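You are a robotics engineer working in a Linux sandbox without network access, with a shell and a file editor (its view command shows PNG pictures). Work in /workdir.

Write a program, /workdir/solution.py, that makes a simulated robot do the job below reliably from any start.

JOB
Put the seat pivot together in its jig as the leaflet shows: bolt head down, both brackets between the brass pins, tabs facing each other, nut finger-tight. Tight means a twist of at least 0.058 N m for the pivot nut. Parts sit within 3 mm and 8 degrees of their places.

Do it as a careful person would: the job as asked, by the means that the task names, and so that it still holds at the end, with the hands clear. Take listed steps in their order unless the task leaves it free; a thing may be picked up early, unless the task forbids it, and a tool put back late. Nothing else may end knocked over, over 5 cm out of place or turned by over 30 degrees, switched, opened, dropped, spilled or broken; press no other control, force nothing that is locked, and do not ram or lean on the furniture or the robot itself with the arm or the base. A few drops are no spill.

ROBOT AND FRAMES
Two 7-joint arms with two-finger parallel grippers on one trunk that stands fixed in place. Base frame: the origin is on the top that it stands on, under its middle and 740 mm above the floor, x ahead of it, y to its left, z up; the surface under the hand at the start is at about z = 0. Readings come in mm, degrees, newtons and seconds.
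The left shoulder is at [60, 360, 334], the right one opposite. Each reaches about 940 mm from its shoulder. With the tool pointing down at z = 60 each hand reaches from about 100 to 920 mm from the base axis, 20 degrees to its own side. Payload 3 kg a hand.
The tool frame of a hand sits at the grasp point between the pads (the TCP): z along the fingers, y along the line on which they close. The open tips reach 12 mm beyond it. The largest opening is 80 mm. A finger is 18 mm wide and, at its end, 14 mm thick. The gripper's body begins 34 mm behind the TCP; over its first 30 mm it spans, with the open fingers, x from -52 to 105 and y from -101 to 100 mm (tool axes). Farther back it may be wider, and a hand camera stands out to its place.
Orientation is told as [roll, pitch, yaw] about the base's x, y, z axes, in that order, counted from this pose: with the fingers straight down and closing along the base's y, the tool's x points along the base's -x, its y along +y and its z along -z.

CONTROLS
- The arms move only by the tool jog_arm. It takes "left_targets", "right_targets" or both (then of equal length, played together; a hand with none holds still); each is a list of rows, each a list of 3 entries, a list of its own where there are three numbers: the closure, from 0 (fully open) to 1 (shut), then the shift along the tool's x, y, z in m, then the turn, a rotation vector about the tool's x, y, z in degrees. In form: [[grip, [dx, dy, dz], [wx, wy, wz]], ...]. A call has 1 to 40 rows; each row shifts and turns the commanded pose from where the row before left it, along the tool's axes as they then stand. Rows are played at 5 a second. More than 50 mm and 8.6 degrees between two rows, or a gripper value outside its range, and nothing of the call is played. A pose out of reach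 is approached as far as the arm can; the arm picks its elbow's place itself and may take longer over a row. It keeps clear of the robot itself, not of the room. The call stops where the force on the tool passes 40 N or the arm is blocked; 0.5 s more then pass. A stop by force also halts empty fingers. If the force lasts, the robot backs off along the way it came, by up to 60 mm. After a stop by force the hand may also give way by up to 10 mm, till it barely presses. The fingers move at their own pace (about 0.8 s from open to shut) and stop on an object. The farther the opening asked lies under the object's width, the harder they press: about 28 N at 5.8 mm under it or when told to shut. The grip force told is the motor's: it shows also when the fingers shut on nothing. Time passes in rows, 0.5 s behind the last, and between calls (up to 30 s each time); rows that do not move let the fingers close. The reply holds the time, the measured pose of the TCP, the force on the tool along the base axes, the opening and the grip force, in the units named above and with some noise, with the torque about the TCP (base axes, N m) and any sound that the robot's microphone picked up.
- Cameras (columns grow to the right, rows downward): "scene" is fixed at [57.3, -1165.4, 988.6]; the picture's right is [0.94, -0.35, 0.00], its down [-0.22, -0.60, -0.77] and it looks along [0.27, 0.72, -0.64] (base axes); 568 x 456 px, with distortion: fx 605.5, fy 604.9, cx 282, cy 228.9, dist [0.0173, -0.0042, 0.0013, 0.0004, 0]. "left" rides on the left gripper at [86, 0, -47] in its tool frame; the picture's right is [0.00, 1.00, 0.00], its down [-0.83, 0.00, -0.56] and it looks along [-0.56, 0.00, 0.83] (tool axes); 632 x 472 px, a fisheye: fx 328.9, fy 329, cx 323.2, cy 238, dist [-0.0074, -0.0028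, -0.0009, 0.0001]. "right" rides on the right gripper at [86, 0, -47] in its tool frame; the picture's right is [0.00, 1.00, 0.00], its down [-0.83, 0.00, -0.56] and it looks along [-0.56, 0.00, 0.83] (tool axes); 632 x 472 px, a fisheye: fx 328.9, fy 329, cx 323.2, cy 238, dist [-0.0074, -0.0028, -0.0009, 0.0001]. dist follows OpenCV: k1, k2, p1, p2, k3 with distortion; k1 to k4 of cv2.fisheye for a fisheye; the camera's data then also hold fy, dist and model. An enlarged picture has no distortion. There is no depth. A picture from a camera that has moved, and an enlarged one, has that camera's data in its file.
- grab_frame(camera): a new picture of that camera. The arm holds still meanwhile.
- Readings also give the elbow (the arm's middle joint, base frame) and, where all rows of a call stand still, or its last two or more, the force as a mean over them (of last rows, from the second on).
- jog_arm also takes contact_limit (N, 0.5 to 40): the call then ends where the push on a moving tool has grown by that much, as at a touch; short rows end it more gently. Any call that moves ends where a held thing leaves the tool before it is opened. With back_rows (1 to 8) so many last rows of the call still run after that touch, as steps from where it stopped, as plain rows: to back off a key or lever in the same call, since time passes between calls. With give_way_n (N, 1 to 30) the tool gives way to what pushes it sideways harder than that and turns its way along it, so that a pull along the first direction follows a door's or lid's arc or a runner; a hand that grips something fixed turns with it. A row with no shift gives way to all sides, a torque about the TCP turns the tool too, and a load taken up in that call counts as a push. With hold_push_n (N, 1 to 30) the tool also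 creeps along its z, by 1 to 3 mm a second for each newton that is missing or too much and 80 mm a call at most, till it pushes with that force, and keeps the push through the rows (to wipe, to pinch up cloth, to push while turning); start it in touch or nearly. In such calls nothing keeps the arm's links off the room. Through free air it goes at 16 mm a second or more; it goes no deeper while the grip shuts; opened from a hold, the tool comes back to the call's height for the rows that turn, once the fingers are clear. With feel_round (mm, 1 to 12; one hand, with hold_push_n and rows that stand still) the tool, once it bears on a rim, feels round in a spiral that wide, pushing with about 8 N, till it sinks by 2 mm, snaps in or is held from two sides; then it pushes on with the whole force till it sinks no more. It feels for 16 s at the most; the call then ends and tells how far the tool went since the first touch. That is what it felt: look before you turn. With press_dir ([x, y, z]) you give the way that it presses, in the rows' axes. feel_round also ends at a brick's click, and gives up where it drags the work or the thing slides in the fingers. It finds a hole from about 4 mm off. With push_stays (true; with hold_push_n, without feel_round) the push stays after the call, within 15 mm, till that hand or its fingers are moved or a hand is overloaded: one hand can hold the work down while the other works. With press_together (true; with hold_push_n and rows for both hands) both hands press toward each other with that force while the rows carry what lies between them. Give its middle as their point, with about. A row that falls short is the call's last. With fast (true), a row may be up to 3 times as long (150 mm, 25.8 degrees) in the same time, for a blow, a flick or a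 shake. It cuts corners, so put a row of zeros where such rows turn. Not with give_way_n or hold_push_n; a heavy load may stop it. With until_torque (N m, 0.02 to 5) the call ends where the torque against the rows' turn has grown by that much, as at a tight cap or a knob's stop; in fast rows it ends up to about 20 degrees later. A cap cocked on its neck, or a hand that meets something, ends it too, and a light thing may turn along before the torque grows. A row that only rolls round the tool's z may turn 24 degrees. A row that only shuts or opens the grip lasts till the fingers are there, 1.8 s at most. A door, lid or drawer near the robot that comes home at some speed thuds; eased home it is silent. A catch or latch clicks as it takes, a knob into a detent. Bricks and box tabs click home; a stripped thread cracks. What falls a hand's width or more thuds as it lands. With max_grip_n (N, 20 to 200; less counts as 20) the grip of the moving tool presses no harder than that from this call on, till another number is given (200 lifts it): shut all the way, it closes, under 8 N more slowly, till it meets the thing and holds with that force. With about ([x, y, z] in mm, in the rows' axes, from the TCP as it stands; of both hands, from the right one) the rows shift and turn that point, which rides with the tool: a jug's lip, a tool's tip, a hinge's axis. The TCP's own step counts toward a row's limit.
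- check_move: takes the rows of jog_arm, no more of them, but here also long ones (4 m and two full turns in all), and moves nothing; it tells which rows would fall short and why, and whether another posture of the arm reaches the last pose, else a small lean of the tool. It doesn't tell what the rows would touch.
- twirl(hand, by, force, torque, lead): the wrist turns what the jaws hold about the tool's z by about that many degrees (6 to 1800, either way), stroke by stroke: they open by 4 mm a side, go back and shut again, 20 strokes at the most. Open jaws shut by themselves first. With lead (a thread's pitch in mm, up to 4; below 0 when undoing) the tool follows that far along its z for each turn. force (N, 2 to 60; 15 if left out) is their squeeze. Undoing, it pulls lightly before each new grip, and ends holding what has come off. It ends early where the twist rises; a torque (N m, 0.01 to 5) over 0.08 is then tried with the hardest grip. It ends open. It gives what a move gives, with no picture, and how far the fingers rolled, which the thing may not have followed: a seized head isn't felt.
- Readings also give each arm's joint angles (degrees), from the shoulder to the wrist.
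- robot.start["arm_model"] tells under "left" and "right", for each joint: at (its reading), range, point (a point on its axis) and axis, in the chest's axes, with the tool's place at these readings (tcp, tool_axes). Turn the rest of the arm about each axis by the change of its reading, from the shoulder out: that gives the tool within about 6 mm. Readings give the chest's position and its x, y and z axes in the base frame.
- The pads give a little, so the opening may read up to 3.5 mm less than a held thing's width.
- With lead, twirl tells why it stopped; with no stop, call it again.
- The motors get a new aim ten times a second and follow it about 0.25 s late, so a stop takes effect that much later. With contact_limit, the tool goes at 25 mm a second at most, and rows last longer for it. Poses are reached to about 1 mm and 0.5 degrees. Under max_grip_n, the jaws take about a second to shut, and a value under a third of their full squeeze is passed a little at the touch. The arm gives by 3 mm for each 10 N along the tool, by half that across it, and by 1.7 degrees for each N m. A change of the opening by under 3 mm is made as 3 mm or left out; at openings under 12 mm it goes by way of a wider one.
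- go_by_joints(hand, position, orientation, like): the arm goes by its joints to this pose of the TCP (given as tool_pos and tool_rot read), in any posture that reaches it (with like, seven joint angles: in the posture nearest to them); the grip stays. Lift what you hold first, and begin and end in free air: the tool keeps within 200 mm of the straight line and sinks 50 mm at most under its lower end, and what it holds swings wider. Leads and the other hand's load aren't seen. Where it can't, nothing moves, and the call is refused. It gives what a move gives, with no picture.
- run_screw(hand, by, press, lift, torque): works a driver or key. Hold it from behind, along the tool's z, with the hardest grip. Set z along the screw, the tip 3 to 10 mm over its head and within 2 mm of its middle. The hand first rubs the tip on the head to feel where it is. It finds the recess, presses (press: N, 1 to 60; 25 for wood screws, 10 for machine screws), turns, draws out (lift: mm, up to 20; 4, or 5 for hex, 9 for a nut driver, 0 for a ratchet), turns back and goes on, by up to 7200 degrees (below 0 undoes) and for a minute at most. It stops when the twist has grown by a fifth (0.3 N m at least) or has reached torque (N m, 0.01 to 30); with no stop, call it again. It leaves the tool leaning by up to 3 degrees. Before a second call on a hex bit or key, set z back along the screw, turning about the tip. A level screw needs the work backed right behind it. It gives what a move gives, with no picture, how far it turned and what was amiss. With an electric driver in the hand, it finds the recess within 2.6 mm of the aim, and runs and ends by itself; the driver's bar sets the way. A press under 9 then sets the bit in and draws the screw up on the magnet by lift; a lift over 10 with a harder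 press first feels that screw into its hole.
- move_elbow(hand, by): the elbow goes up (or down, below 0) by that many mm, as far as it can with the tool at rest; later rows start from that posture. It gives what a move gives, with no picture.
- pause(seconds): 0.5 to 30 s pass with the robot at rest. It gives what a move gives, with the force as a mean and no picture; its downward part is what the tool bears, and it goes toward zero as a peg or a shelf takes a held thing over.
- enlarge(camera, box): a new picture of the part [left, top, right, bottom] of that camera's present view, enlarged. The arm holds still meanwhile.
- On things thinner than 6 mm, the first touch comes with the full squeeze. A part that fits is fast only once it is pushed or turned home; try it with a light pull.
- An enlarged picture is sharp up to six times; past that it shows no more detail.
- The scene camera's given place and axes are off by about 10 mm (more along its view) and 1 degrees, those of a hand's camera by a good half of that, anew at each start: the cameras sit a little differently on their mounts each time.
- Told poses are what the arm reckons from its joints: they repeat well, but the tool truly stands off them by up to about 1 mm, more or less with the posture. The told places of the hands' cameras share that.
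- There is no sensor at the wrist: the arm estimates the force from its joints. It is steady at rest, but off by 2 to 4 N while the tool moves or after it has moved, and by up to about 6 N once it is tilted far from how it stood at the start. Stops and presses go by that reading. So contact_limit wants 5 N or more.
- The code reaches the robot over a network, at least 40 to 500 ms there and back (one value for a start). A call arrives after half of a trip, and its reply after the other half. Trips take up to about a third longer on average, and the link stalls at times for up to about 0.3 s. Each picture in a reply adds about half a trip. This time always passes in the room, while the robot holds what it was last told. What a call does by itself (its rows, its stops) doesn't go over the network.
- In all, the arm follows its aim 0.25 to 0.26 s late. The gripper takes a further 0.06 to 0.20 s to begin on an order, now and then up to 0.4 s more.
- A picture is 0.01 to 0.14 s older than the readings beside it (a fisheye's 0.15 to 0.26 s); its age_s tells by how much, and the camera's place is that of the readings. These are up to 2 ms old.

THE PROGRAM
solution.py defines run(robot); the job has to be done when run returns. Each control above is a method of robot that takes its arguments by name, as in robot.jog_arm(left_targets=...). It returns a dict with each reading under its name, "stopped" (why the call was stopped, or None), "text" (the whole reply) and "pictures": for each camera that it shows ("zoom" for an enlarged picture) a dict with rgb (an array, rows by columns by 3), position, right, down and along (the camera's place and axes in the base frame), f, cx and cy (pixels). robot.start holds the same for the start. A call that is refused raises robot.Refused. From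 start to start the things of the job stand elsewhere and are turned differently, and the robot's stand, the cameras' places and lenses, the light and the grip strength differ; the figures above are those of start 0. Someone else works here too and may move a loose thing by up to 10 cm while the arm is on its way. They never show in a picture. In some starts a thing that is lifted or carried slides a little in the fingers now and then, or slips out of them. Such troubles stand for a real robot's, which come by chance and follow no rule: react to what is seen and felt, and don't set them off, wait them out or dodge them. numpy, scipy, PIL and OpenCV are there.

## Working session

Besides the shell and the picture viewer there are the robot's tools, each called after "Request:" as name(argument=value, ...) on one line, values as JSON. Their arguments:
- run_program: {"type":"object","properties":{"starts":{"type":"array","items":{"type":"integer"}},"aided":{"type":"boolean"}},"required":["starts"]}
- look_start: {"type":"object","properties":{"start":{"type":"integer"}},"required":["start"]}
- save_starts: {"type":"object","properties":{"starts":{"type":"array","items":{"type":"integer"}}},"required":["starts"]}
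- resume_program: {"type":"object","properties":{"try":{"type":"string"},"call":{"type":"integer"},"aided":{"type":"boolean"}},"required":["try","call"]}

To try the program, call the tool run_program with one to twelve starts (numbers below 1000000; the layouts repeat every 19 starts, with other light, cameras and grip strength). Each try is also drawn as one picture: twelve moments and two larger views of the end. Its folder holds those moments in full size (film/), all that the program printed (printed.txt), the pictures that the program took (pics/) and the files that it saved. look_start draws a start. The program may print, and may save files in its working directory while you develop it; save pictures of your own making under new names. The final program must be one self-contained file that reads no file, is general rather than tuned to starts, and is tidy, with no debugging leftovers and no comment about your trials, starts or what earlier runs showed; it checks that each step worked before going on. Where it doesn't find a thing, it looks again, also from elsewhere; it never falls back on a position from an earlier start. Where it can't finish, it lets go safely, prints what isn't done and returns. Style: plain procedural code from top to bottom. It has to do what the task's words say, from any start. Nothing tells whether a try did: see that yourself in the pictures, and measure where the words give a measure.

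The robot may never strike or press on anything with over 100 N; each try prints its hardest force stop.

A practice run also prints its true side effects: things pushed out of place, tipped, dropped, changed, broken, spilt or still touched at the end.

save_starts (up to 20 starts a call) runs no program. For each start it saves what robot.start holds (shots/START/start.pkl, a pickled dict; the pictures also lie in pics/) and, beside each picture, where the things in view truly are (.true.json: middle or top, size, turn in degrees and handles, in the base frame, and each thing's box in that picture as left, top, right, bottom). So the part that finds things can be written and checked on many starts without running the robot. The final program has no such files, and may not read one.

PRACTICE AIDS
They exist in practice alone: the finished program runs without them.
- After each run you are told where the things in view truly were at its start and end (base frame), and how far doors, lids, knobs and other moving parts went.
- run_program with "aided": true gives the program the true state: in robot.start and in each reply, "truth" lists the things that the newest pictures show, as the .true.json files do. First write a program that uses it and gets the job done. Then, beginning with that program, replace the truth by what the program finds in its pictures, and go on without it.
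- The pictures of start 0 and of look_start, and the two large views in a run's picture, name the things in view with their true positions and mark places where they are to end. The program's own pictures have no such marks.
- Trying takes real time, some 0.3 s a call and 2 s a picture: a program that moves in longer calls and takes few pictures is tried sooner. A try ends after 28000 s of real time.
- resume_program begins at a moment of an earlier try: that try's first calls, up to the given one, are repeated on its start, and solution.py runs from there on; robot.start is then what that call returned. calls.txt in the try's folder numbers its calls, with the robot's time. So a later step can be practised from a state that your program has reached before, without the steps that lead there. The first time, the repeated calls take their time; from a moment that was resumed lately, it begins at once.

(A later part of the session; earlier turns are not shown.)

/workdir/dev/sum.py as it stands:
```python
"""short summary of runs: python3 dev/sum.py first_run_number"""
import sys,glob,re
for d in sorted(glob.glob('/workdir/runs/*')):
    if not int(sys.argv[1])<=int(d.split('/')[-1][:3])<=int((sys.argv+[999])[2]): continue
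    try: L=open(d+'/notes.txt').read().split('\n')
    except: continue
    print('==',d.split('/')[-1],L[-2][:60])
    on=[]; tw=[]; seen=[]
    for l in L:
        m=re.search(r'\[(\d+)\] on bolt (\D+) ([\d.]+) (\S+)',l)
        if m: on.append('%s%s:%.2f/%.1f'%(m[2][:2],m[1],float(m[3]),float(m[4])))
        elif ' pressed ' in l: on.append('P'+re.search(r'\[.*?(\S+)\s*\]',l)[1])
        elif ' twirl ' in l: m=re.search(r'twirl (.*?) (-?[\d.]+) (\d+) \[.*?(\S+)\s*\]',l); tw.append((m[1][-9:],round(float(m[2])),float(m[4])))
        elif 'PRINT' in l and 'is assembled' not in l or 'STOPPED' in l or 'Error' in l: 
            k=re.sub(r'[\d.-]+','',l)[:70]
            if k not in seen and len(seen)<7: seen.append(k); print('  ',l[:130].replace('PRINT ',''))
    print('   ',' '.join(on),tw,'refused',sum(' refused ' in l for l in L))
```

Request:
run_program(starts=[1,6,8,9,10,19,22,24], aided=true)

```text
start 1: the program ran to its end; ended at 934 s after 532 calls; force stops 1, the hardest at 50 N; side effects: none; picture: runs/027_start1/film.png
truly, at the start (base frame, mm): pivot bolt middle [345.0, 169.0, 58.0], turned -116.0 degrees; lower hinge bracket middle [246.0, -337.0, 36.0], turned -107.0 degrees; leather pivot washer middle [303.0, 189.0, 18.0], turned -116.0 degrees; pivot spacer middle [241.0, 311.0, 6.0], turned 7.0 degrees; pivot tube middle [144.0, -134.0, 24.0], turned -67.0 degrees; pivot spacer middle [186.0, -79.0, 6.0], turned -89.0 degrees; leather pivot washer middle [280.0, 140.0, 18.0], turned -116.0 degrees; upper hinge bracket middle [189.0, -561.0, 4.0], turned 49.0 degrees; pivot nut middle [187.0, -136.0, 5.0], turned 7.0 degrees; leaflet middle [487.0, -266.0, 133.0], turned -92.0 degrees; hardware board middle [294.0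, 110.0, 15.0], turned -116.0 degrees
truly, at the end (base frame, mm): pivot bolt middle [270.0, -130.0, 61.0], turned 149.0 degrees; lower hinge bracket middle [308.0, -163.0, 32.0], turned -89.0 degrees; leather pivot washer middle [271.0, -130.0, 97.0], turned -41.0 degrees; pivot spacer middle [271.0, -130.0, 89.0], turned 50.0 degrees; pivot tube middle [270.0, -130.0, 60.0], turned -141.0 degrees; leather pivot washer middle [270.0, -130.0, 23.0], turned -24.0 degrees; upper hinge bracket middle [308.0, -163.0, 88.0], turned -90.0 degrees; pivot nut middle [270.0, -130.0, 108.0], turned 23.0 degrees
The seat pivot is assembled and its nut is tight.

start 6: the program ran to its end; ended at 826 s after 452 calls; force stops 0; side effects: none; picture: runs/027_start6/film.png
truly, at the start (base frame, mm): pivot bolt middle [291.0, 81.0, 58.0], turned -106.0 degrees; lower hinge bracket middle [389.0, -347.0, 36.0], turned -107.0 degrees; leather pivot washer middle [247.0, 94.0, 18.0], turned -106.0 degrees; pivot spacer middle [191.0, -95.0, 9.0], turned -17.0 degrees; pivot tube middle [484.0, -139.0, 11.0], turned 90.0 degrees; pivot spacer middle [501.0, 147.0, 6.0], turned -3.0 degrees; leather pivot washer middle [231.0, 42.0, 18.0], turned -106.0 degrees; upper hinge bracket middle [360.0, -476.0, 7.0], turned 60.0 degrees; pivot nut middle [258.0, -45.0, 13.0], turned -106.0 degrees; leaflet middle [604.0, -200.0, 133.0], turned -93.0 degrees; bracket rest middle [359.0, -410.0, 21.0], turned -107.0 degrees
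truly, at the end (base frame, mm): pivot bolt middle [370.0, -130.0, 61.0], turned 149.0 degrees; lower hinge bracket middle [408.0, -162.0, 32.0], turned -89.0 degrees; leather pivot washer middle [370.0, -130.0, 97.0], turned -46.0 degrees; pivot spacer middle [370.0, -130.0, 89.0], turned 114.0 degrees; pivot tube middle [370.0, -130.0, 60.0], turned -42.0 degrees; pivot spacer middle [370.0, -130.0, 30.0], turned 56.0 degrees; leather pivot washer middle [370.0, -130.0, 23.0], turned 179.0 degrees; upper hinge bracket middle [407.0, -164.0, 88.0], turned -91.0 degrees; pivot nut middle [370.0, -130.0, 108.0], turned -106.0 degrees
The seat pivot is assembled and its nut is tight.

start 8: the program ran to its end; ended at 524 s after 313 calls; force stops 0; side effects: none; picture: runs/027_start8/film.png
truly, at the start (base frame, mm): pivot bolt middle [327.0, 118.0, 58.0], turned -60.0 degrees; lower hinge bracket middle [333.0, -399.0, 36.0], turned -94.0 degrees; leather pivot washer middle [287.0, 95.0, 18.0], turned -60.0 degrees; pivot spacer middle [241.0, -171.0, 6.0], turned 10.0 degrees; pivot tube middle [388.0, -142.0, 34.0], turned 124.0 degrees; pivot spacer middle [475.0, -119.0, 6.0], turned -55.0 degrees; leather pivot washer middle [314.0, 47.0, 18.0], turned -60.0 degrees; upper hinge bracket middle [352.0, -608.0, 6.0], turned 152.0 degrees; pivot nut middle [395.0, 7.0, 13.0], turned -60.0 degrees; leaflet middle [618.0, -166.0, 133.0], turned -96.0 degrees; hardware board middle [347.0, 43.0, 15.0], turned -60.0 degrees
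truly, at the end (base frame, mm): pivot bolt middle [370.0, -180.0, 61.0], turned -151.0 degrees; lower hinge bracket middle [333.0, -399.0, 36.0], turned -94.0 degrees; leather pivot washer middle [287.0, 95.0, 18.0], turned -60.0 degrees; pivot spacer middle [241.0, -171.0, 6.0], turned 10.0 degrees; pivot tube middle [388.0, -142.0, 34.0], turned 124.0 degrees; pivot spacer middle [475.0, -119.0, 6.0], turned -55.0 degrees; leather pivot washer middle [314.0, 47.0, 18.0], turned -60.0 degrees; upper hinge bracket middle [352.0, -608.0, 6.0], turned 152.0 degrees; pivot nut middle [395.0, 7.0, 13.0], turned -60.0 degrees; bracket rest middle [318.0, -468.0, 21.0], turned -94.0 degrees; leaflet middle [618.0, -166.0, 133.0], turned -96.0 degrees
CRASH

start 9: the program ran to its end; ended at 862 s after 508 calls; force stops 0; side effects: none; picture: runs/027_start9/film.png
truly, at the start (base frame, mm): pivot bolt middle [267.0, 292.0, 58.0], turned -69.0 degrees; lower hinge bracket middle [276.0, -300.0, 36.0], turned -110.0 degrees; leather pivot washer middle [225.0, 275.0, 18.0], turned -69.0 degrees; pivot spacer middle [447.0, -45.0, 6.0], turned -77.0 degrees; pivot tube middle [283.0, -64.0, 34.0], turned -60.0 degrees; pivot spacer middle [449.0, 75.0, 6.0], turned -135.0 degrees; leather pivot washer middle [245.0, 224.0, 18.0], turned -69.0 degrees; upper hinge bracket middle [216.0, -498.0, 7.0], turned 112.0 degrees; pivot nut middle [367.0, 27.0, 5.0], turned -98.0 degrees; leaflet middle [586.0, -138.0, 133.0], turned -93.0 degrees; hardware board middle [276.0, 215.0, 15.0], turned -69.0 degrees
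truly, at the end (base frame, mm): pivot bolt middle [320.0, -80.0, 61.0], turned -151.0 degrees; lower hinge bracket middle [358.0, -112.0, 32.0], turned -89.0 degrees; leather pivot washer middle [320.0, -80.0, 97.0], turned -145.0 degrees; pivot spacer middle [320.0, -80.0, 30.0], turned -19.0 degrees; pivot tube middle [320.0, -80.0, 60.0], turned -153.0 degrees; pivot spacer middle [320.0, -80.0, 89.0], turned -121.0 degrees; leather pivot washer middle [320.0, -80.0, 23.0], turned -26.0 degrees; upper hinge bracket middle [358.0, -112.0, 88.0], turned -90.0 degrees; pivot nut middle [320.0, -80.0, 108.0], turned -37.0 degrees
The seat pivot is assembled and its nut is tight.

start 10: the program ran to its end; ended at 859 s after 487 calls; force stops 0; side effects: none; picture: runs/027_start10/film.png
truly, at the start (base frame, mm): pivot bolt middle [374.0, 240.0, 58.0], turned -94.0 degrees; lower hinge bracket middle [302.0, -348.0, 36.0], turned -100.0 degrees; leather pivot washer middle [328.0, 243.0, 18.0], turned -94.0 degrees; pivot spacer middle [228.0, 104.0, 6.0], turned 14.0 degrees; pivot tube middle [126.0, 158.0, 24.0], turned 177.0 degrees; pivot spacer middle [470.0, 112.0, 6.0], turned -23.0 degrees; leather pivot washer middle [325.0, 188.0, 18.0], turned -94.0 degrees; upper hinge bracket middle [299.0, -603.0, 3.0], turned -176.0 degrees; pivot nut middle [387.0, 78.0, 13.0], turned -59.0 degrees; leaflet middle [595.0, -234.0, 133.0], turned -90.0 degrees; hardware board middle [349.0, 167.0, 15.0], turned -94.0 degrees
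truly, at the end (base frame, mm): pivot bolt middle [370.0, -130.0, 61.0], turned -152.0 degrees; lower hinge bracket middle [408.0, -162.0, 32.0], turned -89.0 degrees; leather pivot washer middle [370.0, -130.0, 23.0], turned -17.0 degrees; pivot spacer middle [370.0, -130.0, 30.0], turned 73.0 degrees; pivot tube middle [370.0, -130.0, 60.0], turned -110.0 degrees; pivot spacer middle [370.0, -130.0, 89.0], turned 156.0 degrees; leather pivot washer middle [370.0, -130.0, 97.0], turned -34.0 degrees; upper hinge bracket middle [408.0, -163.0, 88.0], turned -90.0 degrees; pivot nut middle [370.0, -130.0, 108.0], turned -99.0 degrees
The seat pivot is assembled and its nut is tight.

start 19: the program ran to its end; ended at 915 s after 426 calls; force stops 0; side effects: none; picture: runs/027_start19/film.png
truly, at the start (base frame, mm): pivot bolt middle [423.0, 205.0, 58.0], turned -94.0 degrees; lower hinge bracket middle [416.0, -353.0, 36.0], turned -80.0 degrees; leather pivot washer middle [377.0, 208.0, 18.0], turned -94.0 degrees; pivot spacer middle [535.0, 169.0, 6.0], turned 146.0 degrees; pivot tube middle [303.0, 93.0, 24.0], turned -1.0 degrees; pivot spacer middle [232.0, 191.0, 6.0], turned -70.0 degrees; leather pivot washer middle [373.0, 153.0, 18.0], turned -94.0 degrees; upper hinge bracket middle [448.0, -539.0, 14.0], turned 157.0 degrees; pivot nut middle [282.0, -31.0, 5.0], turned 153.0 degrees; leaflet middle [625.0, -210.0, 133.0], turned -83.0 degrees; hardware board middle [398.0, 131.0, 15.0], turned -94.0 degrees
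truly, at the end (base frame, mm): pivot bolt middle [459.0, -132.0, 15.0], turned -73.0 degrees; lower hinge bracket middle [416.0, -353.0, 36.0], turned -80.0 degrees; leather pivot washer middle [377.0, 208.0, 18.0], turned -94.0 degrees; pivot spacer middle [535.0, 169.0, 6.0], turned 146.0 degrees; pivot tube middle [303.0, 93.0, 24.0], turned -1.0 degrees; leather pivot washer middle [373.0, 153.0, 18.0], turned -94.0 degrees; upper hinge bracket middle [448.0, -539.0, 14.0], turned 157.0 degrees; pivot nut middle [282.0, -31.0, 5.0], turned 153.0 degrees; hardware board middle [398.0, 131.0, 15.0], turned -94.0 degrees; bracket rest middle [418.0, -423.0, 21.0], turned -80.0 degrees
CRASH

start 22: the program ran to its end; ended at 1247 s after 626 calls; force stops 0; side effects: none; picture: runs/027_start22/film.png
truly, at the start (base frame, mm): pivot bolt middle [335.0, 134.0, 58.0], turned -87.0 degrees; lower hinge bracket middle [318.0, -360.0, 36.0], turned -105.0 degrees; leather pivot washer middle [289.0, 132.0, 18.0], turned -87.0 degrees; pivot spacer middle [313.0, -254.0, 6.0], turned 118.0 degrees; pivot tube middle [509.0, 130.0, 24.0], turned 135.0 degrees; pivot spacer middle [469.0, 135.0, 6.0], turned 179.0 degrees; leather pivot washer middle [292.0, 77.0, 18.0], turned -87.0 degrees; upper hinge bracket middle [284.0, -486.0, 31.0], turned -105.0 degrees; pivot nut middle [441.0, 12.0, 5.0], turned -9.0 degrees; leaflet middle [591.0, -240.0, 133.0], turned -95.0 degrees
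truly, at the end (base frame, mm): pivot bolt middle [371.0, -85.0, 18.0], turned 180.0 degrees; lower hinge bracket middle [318.0, -360.0, 36.0], turned -105.0 degrees; leather pivot washer middle [289.0, 132.0, 18.0], turned -87.0 degrees; pivot spacer middle [313.0, -254.0, 6.0], turned 118.0 degrees; pivot tube middle [509.0, 130.0, 24.0], turned 135.0 degrees; pivot spacer middle [469.0, 135.0, 6.0], turned 179.0 degrees; leather pivot washer middle [292.0, 77.0, 18.0], turned -87.0 degrees; upper hinge bracket middle [284.0, -486.0, 31.0], turned -105.0 degrees; pivot nut middle [441.0, 12.0, 5.0], turned -9.0 degrees; bracket rest middle [290.0, -425.0, 21.0], turned -105.0 degrees
CRASH

start 24: the program ran to its end; ended at 920 s after 396 calls; force stops 0; side effects: none; picture: runs/027_start24/film.png
truly, at the start (base frame, mm): pivot bolt middle [236.0, 174.0, 58.0], turned -62.0 degrees; lower hinge bracket middle [370.0, -349.0, 36.0], turned -102.0 degrees; leather pivot washer middle [196.0, 153.0, 18.0], turned -62.0 degrees; pivot spacer middle [285.0, -189.0, 6.0], turned -171.0 degrees; pivot tube middle [462.0, -109.0, 24.0], turned 0.0 degrees; pivot spacer middle [460.0, -20.0, 6.0], turned 132.0 degrees; leather pivot washer middle [221.0, 104.0, 18.0], turned -62.0 degrees; upper hinge bracket middle [314.0, -536.0, 8.0], turned -50.0 degrees; pivot nut middle [313.0, 33.0, 13.0], turned -140.0 degrees; leaflet middle [621.0, -56.0, 133.0], turned -81.0 degrees
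truly, at the end (base frame, mm): pivot bolt middle [373.0, -40.0, 11.0], turned 40.0 degrees; lower hinge bracket middle [370.0, -349.0, 36.0], turned -102.0 degrees; leather pivot washer middle [196.0, 153.0, 18.0], turned -62.0 degrees; pivot spacer middle [285.0, -189.0, 6.0], turned -171.0 degrees; pivot tube middle [462.0, -109.0, 24.0], turned 0.0 degrees; pivot spacer middle [460.0, -20.0, 6.0], turned 132.0 degrees; leather pivot washer middle [221.0, 104.0, 18.0], turned -62.0 degrees; upper hinge bracket middle [314.0, -536.0, 8.0], turned -50.0 degrees; pivot nut middle [313.0, 33.0, 13.0], turned -140.0 degrees; leaflet middle [621.0, -56.0, 133.0], turned -81.0 degrees; hardware board middle [253.0, 99.0, 15.0], turned -62.0 degrees
CRASH
```

```bash
cd /workdir; python3 dev/sum.py 27
```

```text
== 027_start1 c497 934s  END cpu 313 real 1890
   c109 170s  Trying another view: the left hand did not get there: None
   c206 344s  STOPPED go_by_joints stopped (right hand): the arm was blocked (hand on something outside); the commanded pose  [-62.9 
   c206 344s  Trying another view: the right arm was stopped: stopped (right hand): the arm was blocked (hand on something outs
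   c210 348s  STOPPED go_by_joints stopped (right hand): the arm was blocked; the commanded pose is now the measured one [-62.9 -24.9
   c210 348s  Could not look at a spacer: no place to look from
   c317 505s  Looking for the spacer again
   c338 558s  STOPPED go_by_joints stopped (right hand): the force on the tool passed its limit at 50 N (the readings are fro [-63.2 
    bo8:0.67/0.6 lo17:0.68/0.1 wa26:0.60/2.4 sp35:0.68/-0.0 P1. tu44:0.66/0.5 sp57:0.75/0.1 wa66:0.70/1.2 up75:0.69/1.4 nu83:0.62/1.2 [('None', 900, 4.0), ('None', 900, 0.8), ('asked for', 28, 0.8)] refused 35
== 027_start10 c481 859s  END cpu 147 real 1542
   c108 178s  Trying another view: the left hand did not get there: None
   c213 352s  STOPPED go_by_joints stopped (left hand): the held thing left the tool; the commanded pose is now the measured  [ 44.3 
   c213 352s  Setback with the spacer: the left arm was stopped: stopped (left hand): the held thing left the tool; the command
   c393 612s  Setback with the upper bracket: the bolt's tip cannot be made out
    bo8:0.67/0.5 lo17:0.75/0.0 wa26:0.72/1.7 sp39:0.68/2.3 P0.36 tu48:0.62/0.5 sp57:0.72/0.4 wa66:0.66/1.1 up81:0.75/1.4 nu89:0.61/1.4 [('None', 900, 5.18), ('None', 900, 3.48), ('asked for', 28, 3.28)] refused 6
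== 027_start19 c413 914s  END cpu 498 real 1642
   c87 176s  Setback with the bolt: forced drop
   c141 294s  Looking for the bolt again
   c180 397s  Trying another view: the left hand did not get there: None
   c195 424s  Could not look at a bolt: no place to look from
   c327 729s  Setback with the bolt: the bolt was not found
       if NP[0]>16: raise RuntimeError('dev: too many setbacks')
   RuntimeError: dev: too many setbacks
     [] refused 13
== 027_start22 c615 1247s  END cpu 793 real 2226
   c88 162s  Setback with the bolt: forced drop
   c128 241s  Looking for the bolt again
   c307 618s  Setback with the bolt: the bolt was not found
   c383 774s  Setback with the bolt: there is no way to grasp the bolt
   c473 957s  Could not look at a bolt: no place to look from
       if NP[0]>16: raise RuntimeError('dev: too many setbacks')
   RuntimeError: dev: too many setbacks
     [] refused 11
== 027_start24 c388 920s  END cpu 489 real 1630
   c86 186s  Setback with the bolt: forced drop
   c130 289s  Looking for the bolt again
   c154 358s  Setback with the bolt: there is no way to grasp the bolt
   c295 684s  Trying another view: the left hand did not get there: None
   c295 684s  Could not look at a bolt: no place to look from
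       if NP[0]>16: raise RuntimeError('dev: too many setbacks')
   RuntimeError: dev: too many setbacks
     [] refused 8
== 027_start6 c452 826s  END cpu 166 real 1598
   c74 131s  Moving the tube to a better place
    bo12:0.70/0.3 lo21:0.72/-0.3 wa30:0.63/2.5 sp39:0.67/0.6 P1.17 tu49:0.59/-0.2 sp59:0.73/-0.3 wa68:0.66/1.2 up77:0.69/1.3 nu85:0.68/0.9 [('None', 900, 3.73), ('None', 900, 0.93), ('asked for', 37, 0.33), ('asked for', 2, 0.23)] refused 0
== 027_start8 c263 524s  END cpu 231 real 1003
   c116 190s  Trying another view: the left hand did not get there: None
   c122 203s  Could not look at a lower bracket: no place to look from
   c131 222s  STOPPED jog_arm stopped in row 2 (right hand): the arm was blocked; the commanded pose is now the measured [ 44.1  73.1
   c131 222s  Trying another view: the left hand did not get there: stopped in row 2 (right hand): the arm was blocked; the com
   c133 226s  STOPPED jog_arm stopped in row 2 (left hand): the arm was blocked (arm near the other arm); the commanded  [ 41.7  81. 
   c134 227s  STOPPED go_by_joints stopped (right hand): the arm was blocked; the commanded pose is now the measured one [ 41.8  79.9
   c134 227s  Trying another view: the left arm was stopped: stopped (right hand): the arm was blocked; the commanded pose is n
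    bo8:0.64/1.0 [] refused 50
== 027_start9 c453 861s  END cpu 221 real 1675
   c114 194s  Trying another view: the left hand did not get there: None
    bo8:0.67/0.7 lo17:0.62/0.1 wa26:0.53/2.4 sp35:0.60/0.2 P1.06 tu44:0.58/-0.4 sp53:0.73/0.3 wa62:0.65/1.1 up71:0.54/1.2 nu79:0.65/0.9 [('None', 900, 4.6), ('None', 900, 0.8), ('asked for', 27, 1.0)] refused 55
```

```bash
cd /workdir; echo S8; awk '{c=substr($1,2)+0} c>=108 && c<=134' runs/027_start8/notes.txt | grep -v "refused" | cut -c1-260 | head -14; awk '{c=substr($1,2)+0} c>=108 && c<=116' runs/027_start8/notes.txt | grep refused | cut -c1-170 | head -8; echo S1; grep STOPPED runs/027_start1/notes.txt | cut -c1-330; echo S10; awk '{c=substr($1,2)+0} c>=104 && c<=110' runs/027_start10/notes.txt | cut -c1-170 | tail -7
```

```text
S8
c113 184s  jogged [-14.1    6.8   28.36  -0.28 -29.5    1.42  10.57]
c114 188s  jogged [-21.89  28.5   69.01  -4.06 -71.91  19.94  19.04]
c116 190s  PRINT Trying another view: the left hand did not get there: None
c122 203s  PRINT Trying another view: the left hand did not get there: None
c122 203s  PRINT Could not look at a lower bracket: no place to look from
c130 220s  jogged [-13.33   6.84  27.13  -1.   -28.79   1.88  10.63]
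c131 222s  STOPPED jog_arm stopped in row 2 (right hand): the arm was blocked; the commanded pose is now the measured [ 44.1  73.1  55.6  54.  -37.7  66.8  94.4] [-63.3 -25.1  -1.5 125.   -0.4  79.9 -19.6] 
c131 222s  PRINT Trying another view: the left hand did not get there: stopped in row 2 (right hand): the arm was blocked; the commanded pose is now the measured one
c132 224s  jogged [ -4.64   8.59  17.52  -1.29 -19.42   5.64   4.63]
c133 226s  STOPPED jog_arm stopped in row 2 (left hand): the arm was blocked (arm near the other arm); the commanded  [ 41.7  81.   68.3  52.7 -54.8  70.1  79.4] [-63.3 -25.1  -1.5 125.   -0.4  79.9 -19.6] 
c133 226s  PRINT Trying another view: the left hand did not get there: stopped in row 2 (left hand): the arm was blocked (arm near the other arm); the commanded pose is now the measured one
c133 226s  PRINT Could not look at a lower bracket: no place to look from
c134 227s  STOPPED go_by_joints stopped (right hand): the arm was blocked; the commanded pose is now the measured one [ 41.8  79.9  68.2  52.1 -54.2  71.4  79.3] [-63.3 -25.1  -1.5 125.   -0.4  79.9 -19.6] [47.31007735493842, 70.71275454366739, 72.669152434946
c134 227s  PRINT Trying another view: the left arm was stopped: stopped (right hand): the arm was blocked; the commanded pose is now the measured one
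c112 180s  refused [63.9 61.6  9.1 54.  18.5 58.2 98.8] [ 58.29  57.75  24.65  58.83 -22.43  67.57  31.  ] [ 297.18 -380.79  156.2 ]
c112 180s  refused [63.9 61.6  9.1 54.  18.5 58.2 98.8] [60.69 59.4  17.99 56.76 -4.89 63.56 60.06] [ 291.59 -395.06  143.65]
c112 180s  refused [63.9 61.6  9.1 54.  18.5 58.2 98.8] [62.3  60.5  13.54 55.38  6.8  60.88 79.43] [ 292.62 -407.18  140.86]
c113 184s  refused [ 48.2  67.3  41.9  55.1 -22.7  62.3  90. ] [ 58.29  57.75  24.65  58.83 -22.43  67.57  31.  ] [ 297.18 -380.79  156.2 ]
c113 184s  refused [ 48.2  67.3  41.9  55.1 -22.7  62.3  90. ] [ 59.89  58.85  20.21  57.45 -10.74  64.9   50.37] [ 292.53 -389.7   146.65]
c113 184s  refused [ 48.2  67.3  41.9  55.1 -22.7  62.3  90. ] [60.69 59.4  17.99 56.76 -4.89 63.56 60.06] [ 291.59 -395.06  143.65]
c114 188s  refused [ 38.8  87.9  87.   52.7 -76.8  83.5  79.1] [ 58.29  57.75  24.65  58.83 -22.43  67.57  31.  ] [ 297.18 -380.79  156.2 ]
c114 188s  refused [ 38.8  87.9  87.   52.7 -76.8  83.5  79.1] [ 59.09  58.3   22.43  58.14 -16.59  66.23  40.69] [ 294.42 -384.92  150.81]
S1
c206 344s  STOPPED go_by_joints stopped (right hand): the arm was blocked (hand on something outside); the commanded pose  [-62.9 -24.9  -1.7 124.9  -0.7  80.2 -19.6] [-24.8   4.6  26.2 107.8 -18.   78.3  29.9] [-16.257387232751334, 11.268722099357856, 29.605006377910083, 103.04690920482392, -21.516168538408653, 78.1569673675701
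c208 346s  STOPPED go_by_joints stopped (right hand): the arm was blocked (hand on something outside); the commanded pose  [-62.9 -24.9  -1.7 125.1  -0.7  80.1 -19.5] [-23.    5.4  27.  104.8 -16.6  80.3  31. ] [10.716180529068474, 26.592254881664335, 33.912130425673965, 93.5389375969076, -10.13608406570823, 73.20545256428294, 5
c209 347s  STOPPED go_by_joints stopped (right hand): the arm was blocked (hand on something outside); the commanded pose  [-62.9 -24.9  -1.7 125.   -0.7  80.1 -19.5] [-22.9   5.4  27.  104.7 -16.5  80.7  30.8] [-22.96165430160977, 4.955110008999569, 27.06136991683994, 102.41677317057668, -16.268307618845803, 82.97819857539928, 
c210 348s  STOPPED go_by_joints stopped (right hand): the arm was blocked; the commanded pose is now the measured one [-62.9 -24.9  -1.7 125.   -0.7  80.1 -19.5] [-22.9   5.1  27.  104.8 -16.4  81.1  30.7] [-22.86053161749414, 4.962149275911992, 27.060926938843835, 102.30863438537344, -16.177346108015282, 83.38167777742844, 30.0
c291 471s  STOPPED go_by_joints stopped (right hand): the arm was blocked (hand on something outside); the commanded pose  [-62.9 -25.   -1.7 125.1  -0.7  80.  -19.4] [-23.8   4.6  25.1 107.6 -17.6  78.4  29.9] [-16.257387232751334, 11.218722099357855, 29.605006377910083, 103.04690920482392, -21.466168538408656, 78.1569673675701
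c293 473s  STOPPED go_by_joints stopped (right hand): the arm was blocked (hand on something outside); the commanded pose  [-62.9 -25.1  -1.8 125.2  -0.7  79.9 -19.3] [-22.1   5.4  25.9 104.6 -16.3  80.2  30.6] [11.170725983613934, 26.637709427118878, 33.412130425673965, 93.40257396054396, -9.999720429344594, 73.29636165519203, 
c295 475s  STOPPED go_by_joints stopped (right hand): the arm was blocked (hand on something outside); the commanded pose  [-62.9 -25.1  -1.8 125.2  -0.7  79.9 -19.3] [-21.8   5.   25.8 102.1 -16.   83.   30.1] [12.983837747078141, 21.57393789741507, 30.501341210741753, 100.8056607796311, -3.67018905631466, 60.24001994545203, 70
c296 476s  STOPPED go_by_joints stopped (right hand): the arm was blocked; the commanded pose is now the measured one [-62.8 -25.1  -1.8 125.2  -0.7  79.9 -19.3] [-21.8   5.   25.8 101.9 -15.9  83.6  30. ] [-21.72775878320663, 4.768503211740903, 25.863701115084922, 99.48112470717439, -15.804519795998422, 85.74755469604435, 29.43
c297 477s  STOPPED go_by_joints stopped (right hand): the arm was blocked (hand on something outside); the commanded pose  [-62.8 -25.1  -1.8 125.2  -0.7  79.9 -19.3] [-21.8   4.7  25.7 102.1 -15.8  83.6  29.9] [-21.72531351429074, 4.782641996480072, 25.86380176850657, 99.26469443813411, -15.718039877834924, 86.35321152566726, 2
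c338 558s  STOPPED go_by_joints stopped (right hand): the force on the tool passed its limit at 50 N (the readings are fro [-63.2 -25.   -1.4 124.9  -0.5  80.1 -19.5] [  6.8  17.1  26.4 102.5  -5.5  79.5  30. ] [21.980893921223824, 29.924690833403435, 32.49309608576999, 94.54801838548474, -5.288495978180915, 73.62450661060403, 5
S10
c104 170s  refused [67.1 35.9 -2.6 93.6  2.2 50.9 38.7] [72.62 41.09 -5.61 82.96  4.73 56.22 53.62] [ 326.51 -310.87  165.62]
c105 173s  jogged [-16.52   0.71  21.41   0.34 -17.03   0.08   9.08]
c105 173s  refused [ 56.1  41.8  15.8  83.3 -12.3  56.3  62.7] [77.88 46.52 -8.24 71.98  6.77 61.97 69.  ] [ 289.2  -354.64  177.06]
c105 173s  refused [ 56.1  41.8  15.8  83.3 -12.3  56.3  62.7] [75.25 43.8  -6.93 77.47  5.75 59.09 61.31] [ 309.41 -333.42  171.29]
c106 175s  jogged [-36.95  11.2   54.83  -2.17 -46.85   8.21  21.99]
c106 175s  refused [ 38.3  55.   47.9  75.3 -41.1  67.3  83.3] [77.88 46.52 -8.24 71.98  6.77 61.97 69.  ] [ 289.2  -354.64  177.06]
c108 178s  PRINT Trying another view: the left hand did not get there: None
```

```bash
cd /workdir && ls && wc -l src/*
```

```text
dev
drops.json
pics
resume.txt
runs
shots
solution.py
src
start0
v
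    35 src/00_head.py
   114 src/10_geom.py
   190 src/15_shapes.py
   241 src/20_arm.py
   126 src/25_move.py
   104 src/30_cam.py
   231 src/35_vision.py
   108 src/40_survey.py
   395 src/45_find.py
   242 src/50_grasp.py
   497 src/60_job.py
  2283 total
```

```bash
cd /workdir && cat src/00_head* src/20_arm*
```

```text
"""Assemble the seat pivot in its jig.

Order, from the leaflet: bolt (head in the hexagon pocket), lower bracket (tab
up), washer, spacer, tube, spacer, washer, upper bracket (tab down), nut.

Lengths are in mm and angles in degrees. A pose is a 4 x 4 matrix, in the base
frame unless its name says otherwise.
"""
from functools import cache
from types import SimpleNamespace

import cv2
import numpy as np
from scipy.optimize import least_squares
from scipy.spatial.transform import Rotation

HANDS = ("left", "right")
OTHER = {"left": "right", "right": "left"}

# What the program knows: the robot, its last readings and the things it has seen.
state = SimpleNamespace()


class Setback(Exception):
    """A step did not work. It may be tried again."""


class GiveUp(Exception):
    """The job cannot be finished."""


class Refusal(Setback):
    """The robot refused a call, and nothing moved."""


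# ---------------------------------------------------------------- the arms

SIDE = {"left": -1.0, "right": 1.0}
UPPER_ARM = np.array([82.5, 0.0, 316.0])
FOREARM = np.array([-82.5, 0.0, 384.0])
WRIST_TO_TCP = np.array([-88.0, 0.0, 207.0])
CAMERA_PLACE = np.array([86.0, 0.0, -48.0])
TWIN_MARGIN = 22.0
PARKED = np.array([-65.0, -25.0, 0.0, 125.0, 0.0, 80.0, -20.0])
READY = np.array([10.0, -30.0, 0.0, 135.0, 0.0, 75.0, 0.0])

HAND_BODY = [block((-22, -102, -62), (22, 102, -35), 8),
             block((-32, -102, -145), (32, 102, -62), 20),
             block((-53, -19, -82), (-22, 19, -37)),
             block((66, -17, -72), (106, 17, -34)),
             block((25, -10, -104), (90, 10, -62))]
FIXTURES = [post(0, 0, 55, 0, 110), block((-115, -40, 0), (70, 40, 125), 20),
            post(-80, 0, 40, 0, 1300), block((690, -1200, 0), (1000, 1200, 1300))]
ARM_FEET = [block((-90, y - 100, 0), (135, y + 100, 330), 50) for y in (-360, 360)]


def fingers(opening):
    solids = []
    for side in (turn(), turn(z=180)):
        solids.append(block((-9, opening / 2, -10), (9, opening / 2 + 14, 12), pose=side))
        solids.append(block((-11, opening / 2 + 5, -36), (11, opening / 2 + 26, -10), pose=side))
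    return solids


def spin(axis, angles):
    """Rotation matrices about the y (1) or the z (2) axis."""
    c, s = np.cos(np.radians(angles)), np.sin(np.radians(angles))
    i, j = (axis + 1) % 3, (axis + 2) % 3
    result = np.zeros((len(c), 3, 3))
    result[:, axis, axis] = 1
    result[:, i, i], result[:, i, j], result[:, j, i], result[:, j, j] = c, -s, s, c
    return result


def shoulder_of(hand):
    return np.array([60.0, -360.0 * SIDE[hand], 334.0])


def chain(hand, joints):
    """For rows of joint angles: each link's axes, a point on each joint, and the TCP."""
    axes = [spin(2, SIDE[hand] * joints[:, 0])]
    for i in range(1, 7):
        axes.append(axes[-1] @ (spin(1, joints[:, i]) if i % 2
                                else spin(2, SIDE[hand] * joints[:, i])))
    shoulder = np.tile(shoulder_of(hand), (len(joints), 1))
    elbow = shoulder + axes[2] @ UPPER_ARM
    wrist = elbow + axes[3] @ FOREARM
    tcp = wrist + axes[5] @ WRIST_TO_TCP
    return axes, [shoulder, shoulder, shoulder, elbow, wrist, wrist, tcp]


def pose_at(hand, joints):
    axes, points = chain(hand, joints[None])
    pose = shift(*points[6][0])
    pose[:3, :3] = axes[6][0]
    return pose


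def limit_room(hand, joints):
    """How far the joints are from their stops, and the elbow from being stretched."""
    low, high = np.array(state.robot.start["arm_model"][hand]["range"]).T
    return np.minimum(np.minimum(joints - low, high - joints).min(-1), joints[..., 3] - 36)


def postures(hand, pose):
    """The joint angles that reach pose, sampled over the last joint's range."""
    low, high = np.array(state.robot.start["arm_model"][hand]["range"]).T
    last = np.tile(np.arange(low[6], high[6], 2.0), 4)
    wrist_way = np.tile(np.repeat([1, -1], len(last) // 4), 2)
    shoulder_way = np.repeat([1, -1], len(last) // 2)
    sixth = pose[:3, :3] @ spin(2, -SIDE[hand] * last)
    reach = pose[:3, 3] - sixth @ WRIST_TO_TCP - shoulder_of(hand)
    a, b = np.linalg.norm(UPPER_ARM), np.linalg.norm(FOREARM)
    bend = ((reach ** 2).sum(1) - a * a - b * b) / (2 * a * b)
    fourth = np.degrees(np.arccos(np.clip(bend, -1, 1)) + np.arccos(UPPER_ARM @ FOREARM / a / b))
    in_fourth = spin(1, -fourth) @ UPPER_ARM + FOREARM
    in_sixth = np.einsum("nij,ni->nj", sixth, reach)
    slope = in_fourth[:, 2] / np.hypot(in_sixth[:, 0], in_sixth[:, 2])
    pitch = np.degrees(np.arctan2(-in_sixth[:, 0], in_sixth[:, 2])
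                       + wrist_way * np.arccos(np.clip(slope, -1, 1)))
    in_fifth = np.einsum("nij,nj->ni", spin(1, pitch), in_sixth)
    roll = np.degrees(np.arctan2(0, in_fourth[:, 0]) - np.arctan2(in_fifth[:, 1], in_fifth[:, 0]))
    third = sixth @ spin(1, -pitch) @ spin(2, -roll) @ spin(1, -fourth)
    swing = np.degrees(np.arctan2(shoulder_way * third[:, 1, 2], shoulder_way * third[:, 0, 2]))
    lift = shoulder_way * np.degrees(np.arccos(np.clip(third[:, 2, 2], -1, 1)))
    swivel = np.degrees(np.arctan2(shoulder_way * third[:, 2, 1], -shoulder_way * third[:, 2, 0]))
    joints = np.c_[SIDE[hand] * swing, lift, SIDE[hand] * swivel, fourth,
                   SIDE[hand] * roll, pitch, last]
    joints = low + (joints - low) % 360
    return joints[(np.abs(bend) < 1) & (np.abs(slope) < 1) & (joints < high).all(1)]


def track(hand, joints, pose):
    """Move each posture to a pose nearby with the least joint motion; also tell the miss."""
    for _ in range(3):
        axes, points = chain(hand, joints)
        left = Rotation.from_matrix(pose[:3, :3] @ axes[6].transpose(0, 2, 1)).as_rotvec()
        error = np.c_[pose[:3, 3] - points[6], 300 * left]
        columns = []
        for i in range(7):
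            axis = axes[i][:, :, 1] if i % 2 else SIDE[hand] * axes[i][:, :, 2]
            columns.append(np.c_[np.cross(axis, points[6] - points[i]), 300 * axis])
        jacobian = np.stack(columns, -1)
        square = jacobian @ jacobian.transpose(0, 2, 1) + 100 * np.eye(6)
        push = np.linalg.solve(square, error[..., None])
        joints = joints + np.degrees((jacobian * push).sum(1))
    return joints, np.linalg.norm(error, axis=1)


def link_balls(hand, joints):
    """Middles and radii of balls that cover the arm, from its foot to the hand."""
    axes, points = chain(hand, joints)
    layout = [(0, 0, (0, 0, -280), 75), (0, 0, (0, 0, -200), 65), (0, 0, (0, 0, -110), 62),
              (0, 0, (0, -55, 0), 65), (0, 0, (0, 55, 0), 65),
              (1, 0, (0, 0, 110), 62), (1, 0, (0, 0, 210), 62),
              (3, 3, (0, -50, 0), 62), (3, 3, (0, 50, 0), 62), (3, 3, (-82, 0, 80), 62),
              (4, 4, (0, 0, -210), 62), (4, 4, (0, 60, -110), 55),
              (4, 4, (0, 60, 0), 58), (4, 4, (0, 0, 0), 56),
              (5, 4, (-88, 0, -25), 52), (5, 4, (-88, 0, 45), 50)]
    middles = [points[joint] + axes[link] @ np.array(place, float)
               for link, joint, place, _ in layout]
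    return np.stack(middles, 1), np.array([ball[3] for ball in layout])


def obstacles(leave_out=()):
    """The solids of the room and of the things that lie about."""
    solids = list(FIXTURES)
    for thing in state.things:
        if not any(thing is other for other in leave_out):
            solids += placed(thing.pose, SOLIDS[thing.kind])
    return solids


def hand_points(hand, spacing):
    """Points on the hand and on what it holds, in the tool's frame."""
    solids = HAND_BODY + fingers(state.reading[hand + "_finger_gap"])
    if state.held[hand] is not None:
        solids = solids + placed(state.held[hand].pose, SOLIDS[state.held[hand].kind])
    return skin(solids, spacing)


def arm_room(hand, joints, with_hand=False):
    """For rows of joint angles: the least gap to the room, to the arm itself and its twin.

    Without the hand it is a plan's check, in which the twin counts as parked.
    """
    middles, radii = link_balls(hand, joints)
    axes, points = chain(hand, joints)
    outline = hand_points(hand, 25 if with_hand else 45)
    tool = np.einsum("nij,kj->nki", axes[6], outline) + points[6][:, None]
    moving = np.concatenate([middles[:, 5:], tool], 1)
    sizes = np.r_[radii[5:], np.zeros(len(outline))]
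    count = len(sizes) if with_hand else len(radii) - 5
    solids = near_to(obstacles(), moving[:, :count], 120)
    gaps = np.minimum(distance_to(solids, moving[:, :count]), moving[:, :count, 2])
    room = (gaps - sizes[:count]).min(1)
    twin = joints_of(OTHER[hand]) if with_hand else PARKED
    balls = list(zip(link_balls(OTHER[hand], twin[None])[0][0], radii))
    balls.append((carry(pose_at(OTHER[hand], twin), (0, 0, -60)), 115))
    for middle, radius in balls:
        gaps = np.linalg.norm(moving - middle, axis=2) - sizes
        room = np.minimum(room, gaps.min(1) - radius - TWIN_MARGIN)
    for i in range(7):
        gaps = np.linalg.norm(moving[:, 7:] - middles[:, i, None], axis=2) - sizes[7:]
        room = np.minimum(room, gaps.min(1) - radii[i])
    return room


def hand_room(points, poses, solids, reach=30):
    """The least gap between points of the tool's frame, taken through poses, and the solids."""
    swept = np.stack([carry(pose, points) for pose in poses])
    return distance_to(near_to(solids, swept, reach), swept).min()


def best_posture(hand, poses):
    """The posture at the first pose from which the arm best passes through all the others.

    Returns its cost and joint angles; the cost is infinite where there is none.
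    """
    first = postures(hand, poses[0])
    first = first[limit_room(hand, first) > 3]
    first = first[::1 + len(first) // 80]
    if not len(first):
        return np.inf, None
    joints, limits, room = first, limit_room(hand, first), arm_room(hand, first)
    cost = np.abs(first - joints_of(hand)).max(1) / 200 + ((first[:, [2, 4]] / 100) ** 2).sum(1)
    for start, end in zip(poses, poses[1:]):
        for pose in steps(start, end, 20, 8):
            before = joints
            joints, miss = track(hand, joints, pose)
            limits = np.minimum(limits, limit_room(hand, joints))
            cost += np.where(miss > 1.5, np.inf, (np.abs(joints - before).max(1) / 20) ** 4)
        room = np.minimum(room, arm_room(hand, joints))
    cost += 2 * np.clip(1 - limits / 20, 0, 2) ** 2 + 2 * np.clip(1 - room / 50, 0, 2) ** 2
    cost[(limits < 2) | (room < 8)] = np.inf
    return cost.min(), first[cost.argmin()]


def way_is_clear(hand, start, end):
    count = int(np.abs(end - start).max() / 3) + 2
    room = arm_room(hand, np.linspace(start, end, count), with_hand=True)
    return room.min() >= min(30, room[0] - 3, room[-1] - 3)


def raised(hand, joints, height):
    """The posture with the tool drawn straight up to this height, as far as that is clear."""
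    result, pose = joints[None], pose_at(hand, joints)
    for above in steps(pose, shift(z=max(20, height - pose[2, 3])) @ pose, 20, 8):
        higher, miss = track(hand, result, above)
        if miss[0] > 1.5 or limit_room(hand, higher)[0] < 2:
            break
        result = higher
    return result[0] if way_is_clear(hand, joints, result[0]) else joints


def joint_way(hand, goal):
    """Postures that lead to goal by clear, straight joint moves, no higher than need be."""
    start = joints_of(hand)
    if way_is_clear(hand, start, goal):
        return [goal]
    for height in (150, 200, 260, 330):
        ends = [raised(hand, joints, height) for joints in (start, goal)]
        if way_is_clear(hand, *ends):
            return ends + [goal]
    middle = (ends[0] + ends[1]) / 2
    ready = np.r_[middle[0], READY[1:6], middle[6]]
    trials = [(middle + ready) / 2, ready, READY]
    trials += list((middle + ready) / 2 + np.random.default_rng(0).normal(0, 20, (100, 7)))
    for via in trials:
        if (limit_room(hand, via) > 3 and (pose_at(hand, via)[:3, 3] < (600, 800, 650)).all()
                and arm_room(hand, via[None], with_hand=True)[0] > 30
                and way_is_clear(hand, ends[0], via) and way_is_clear(hand, via, ends[1])):
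            return [ends[0], via, ends[1], goal]
    raise Setback("no clear way for the %s arm" % hand)
```

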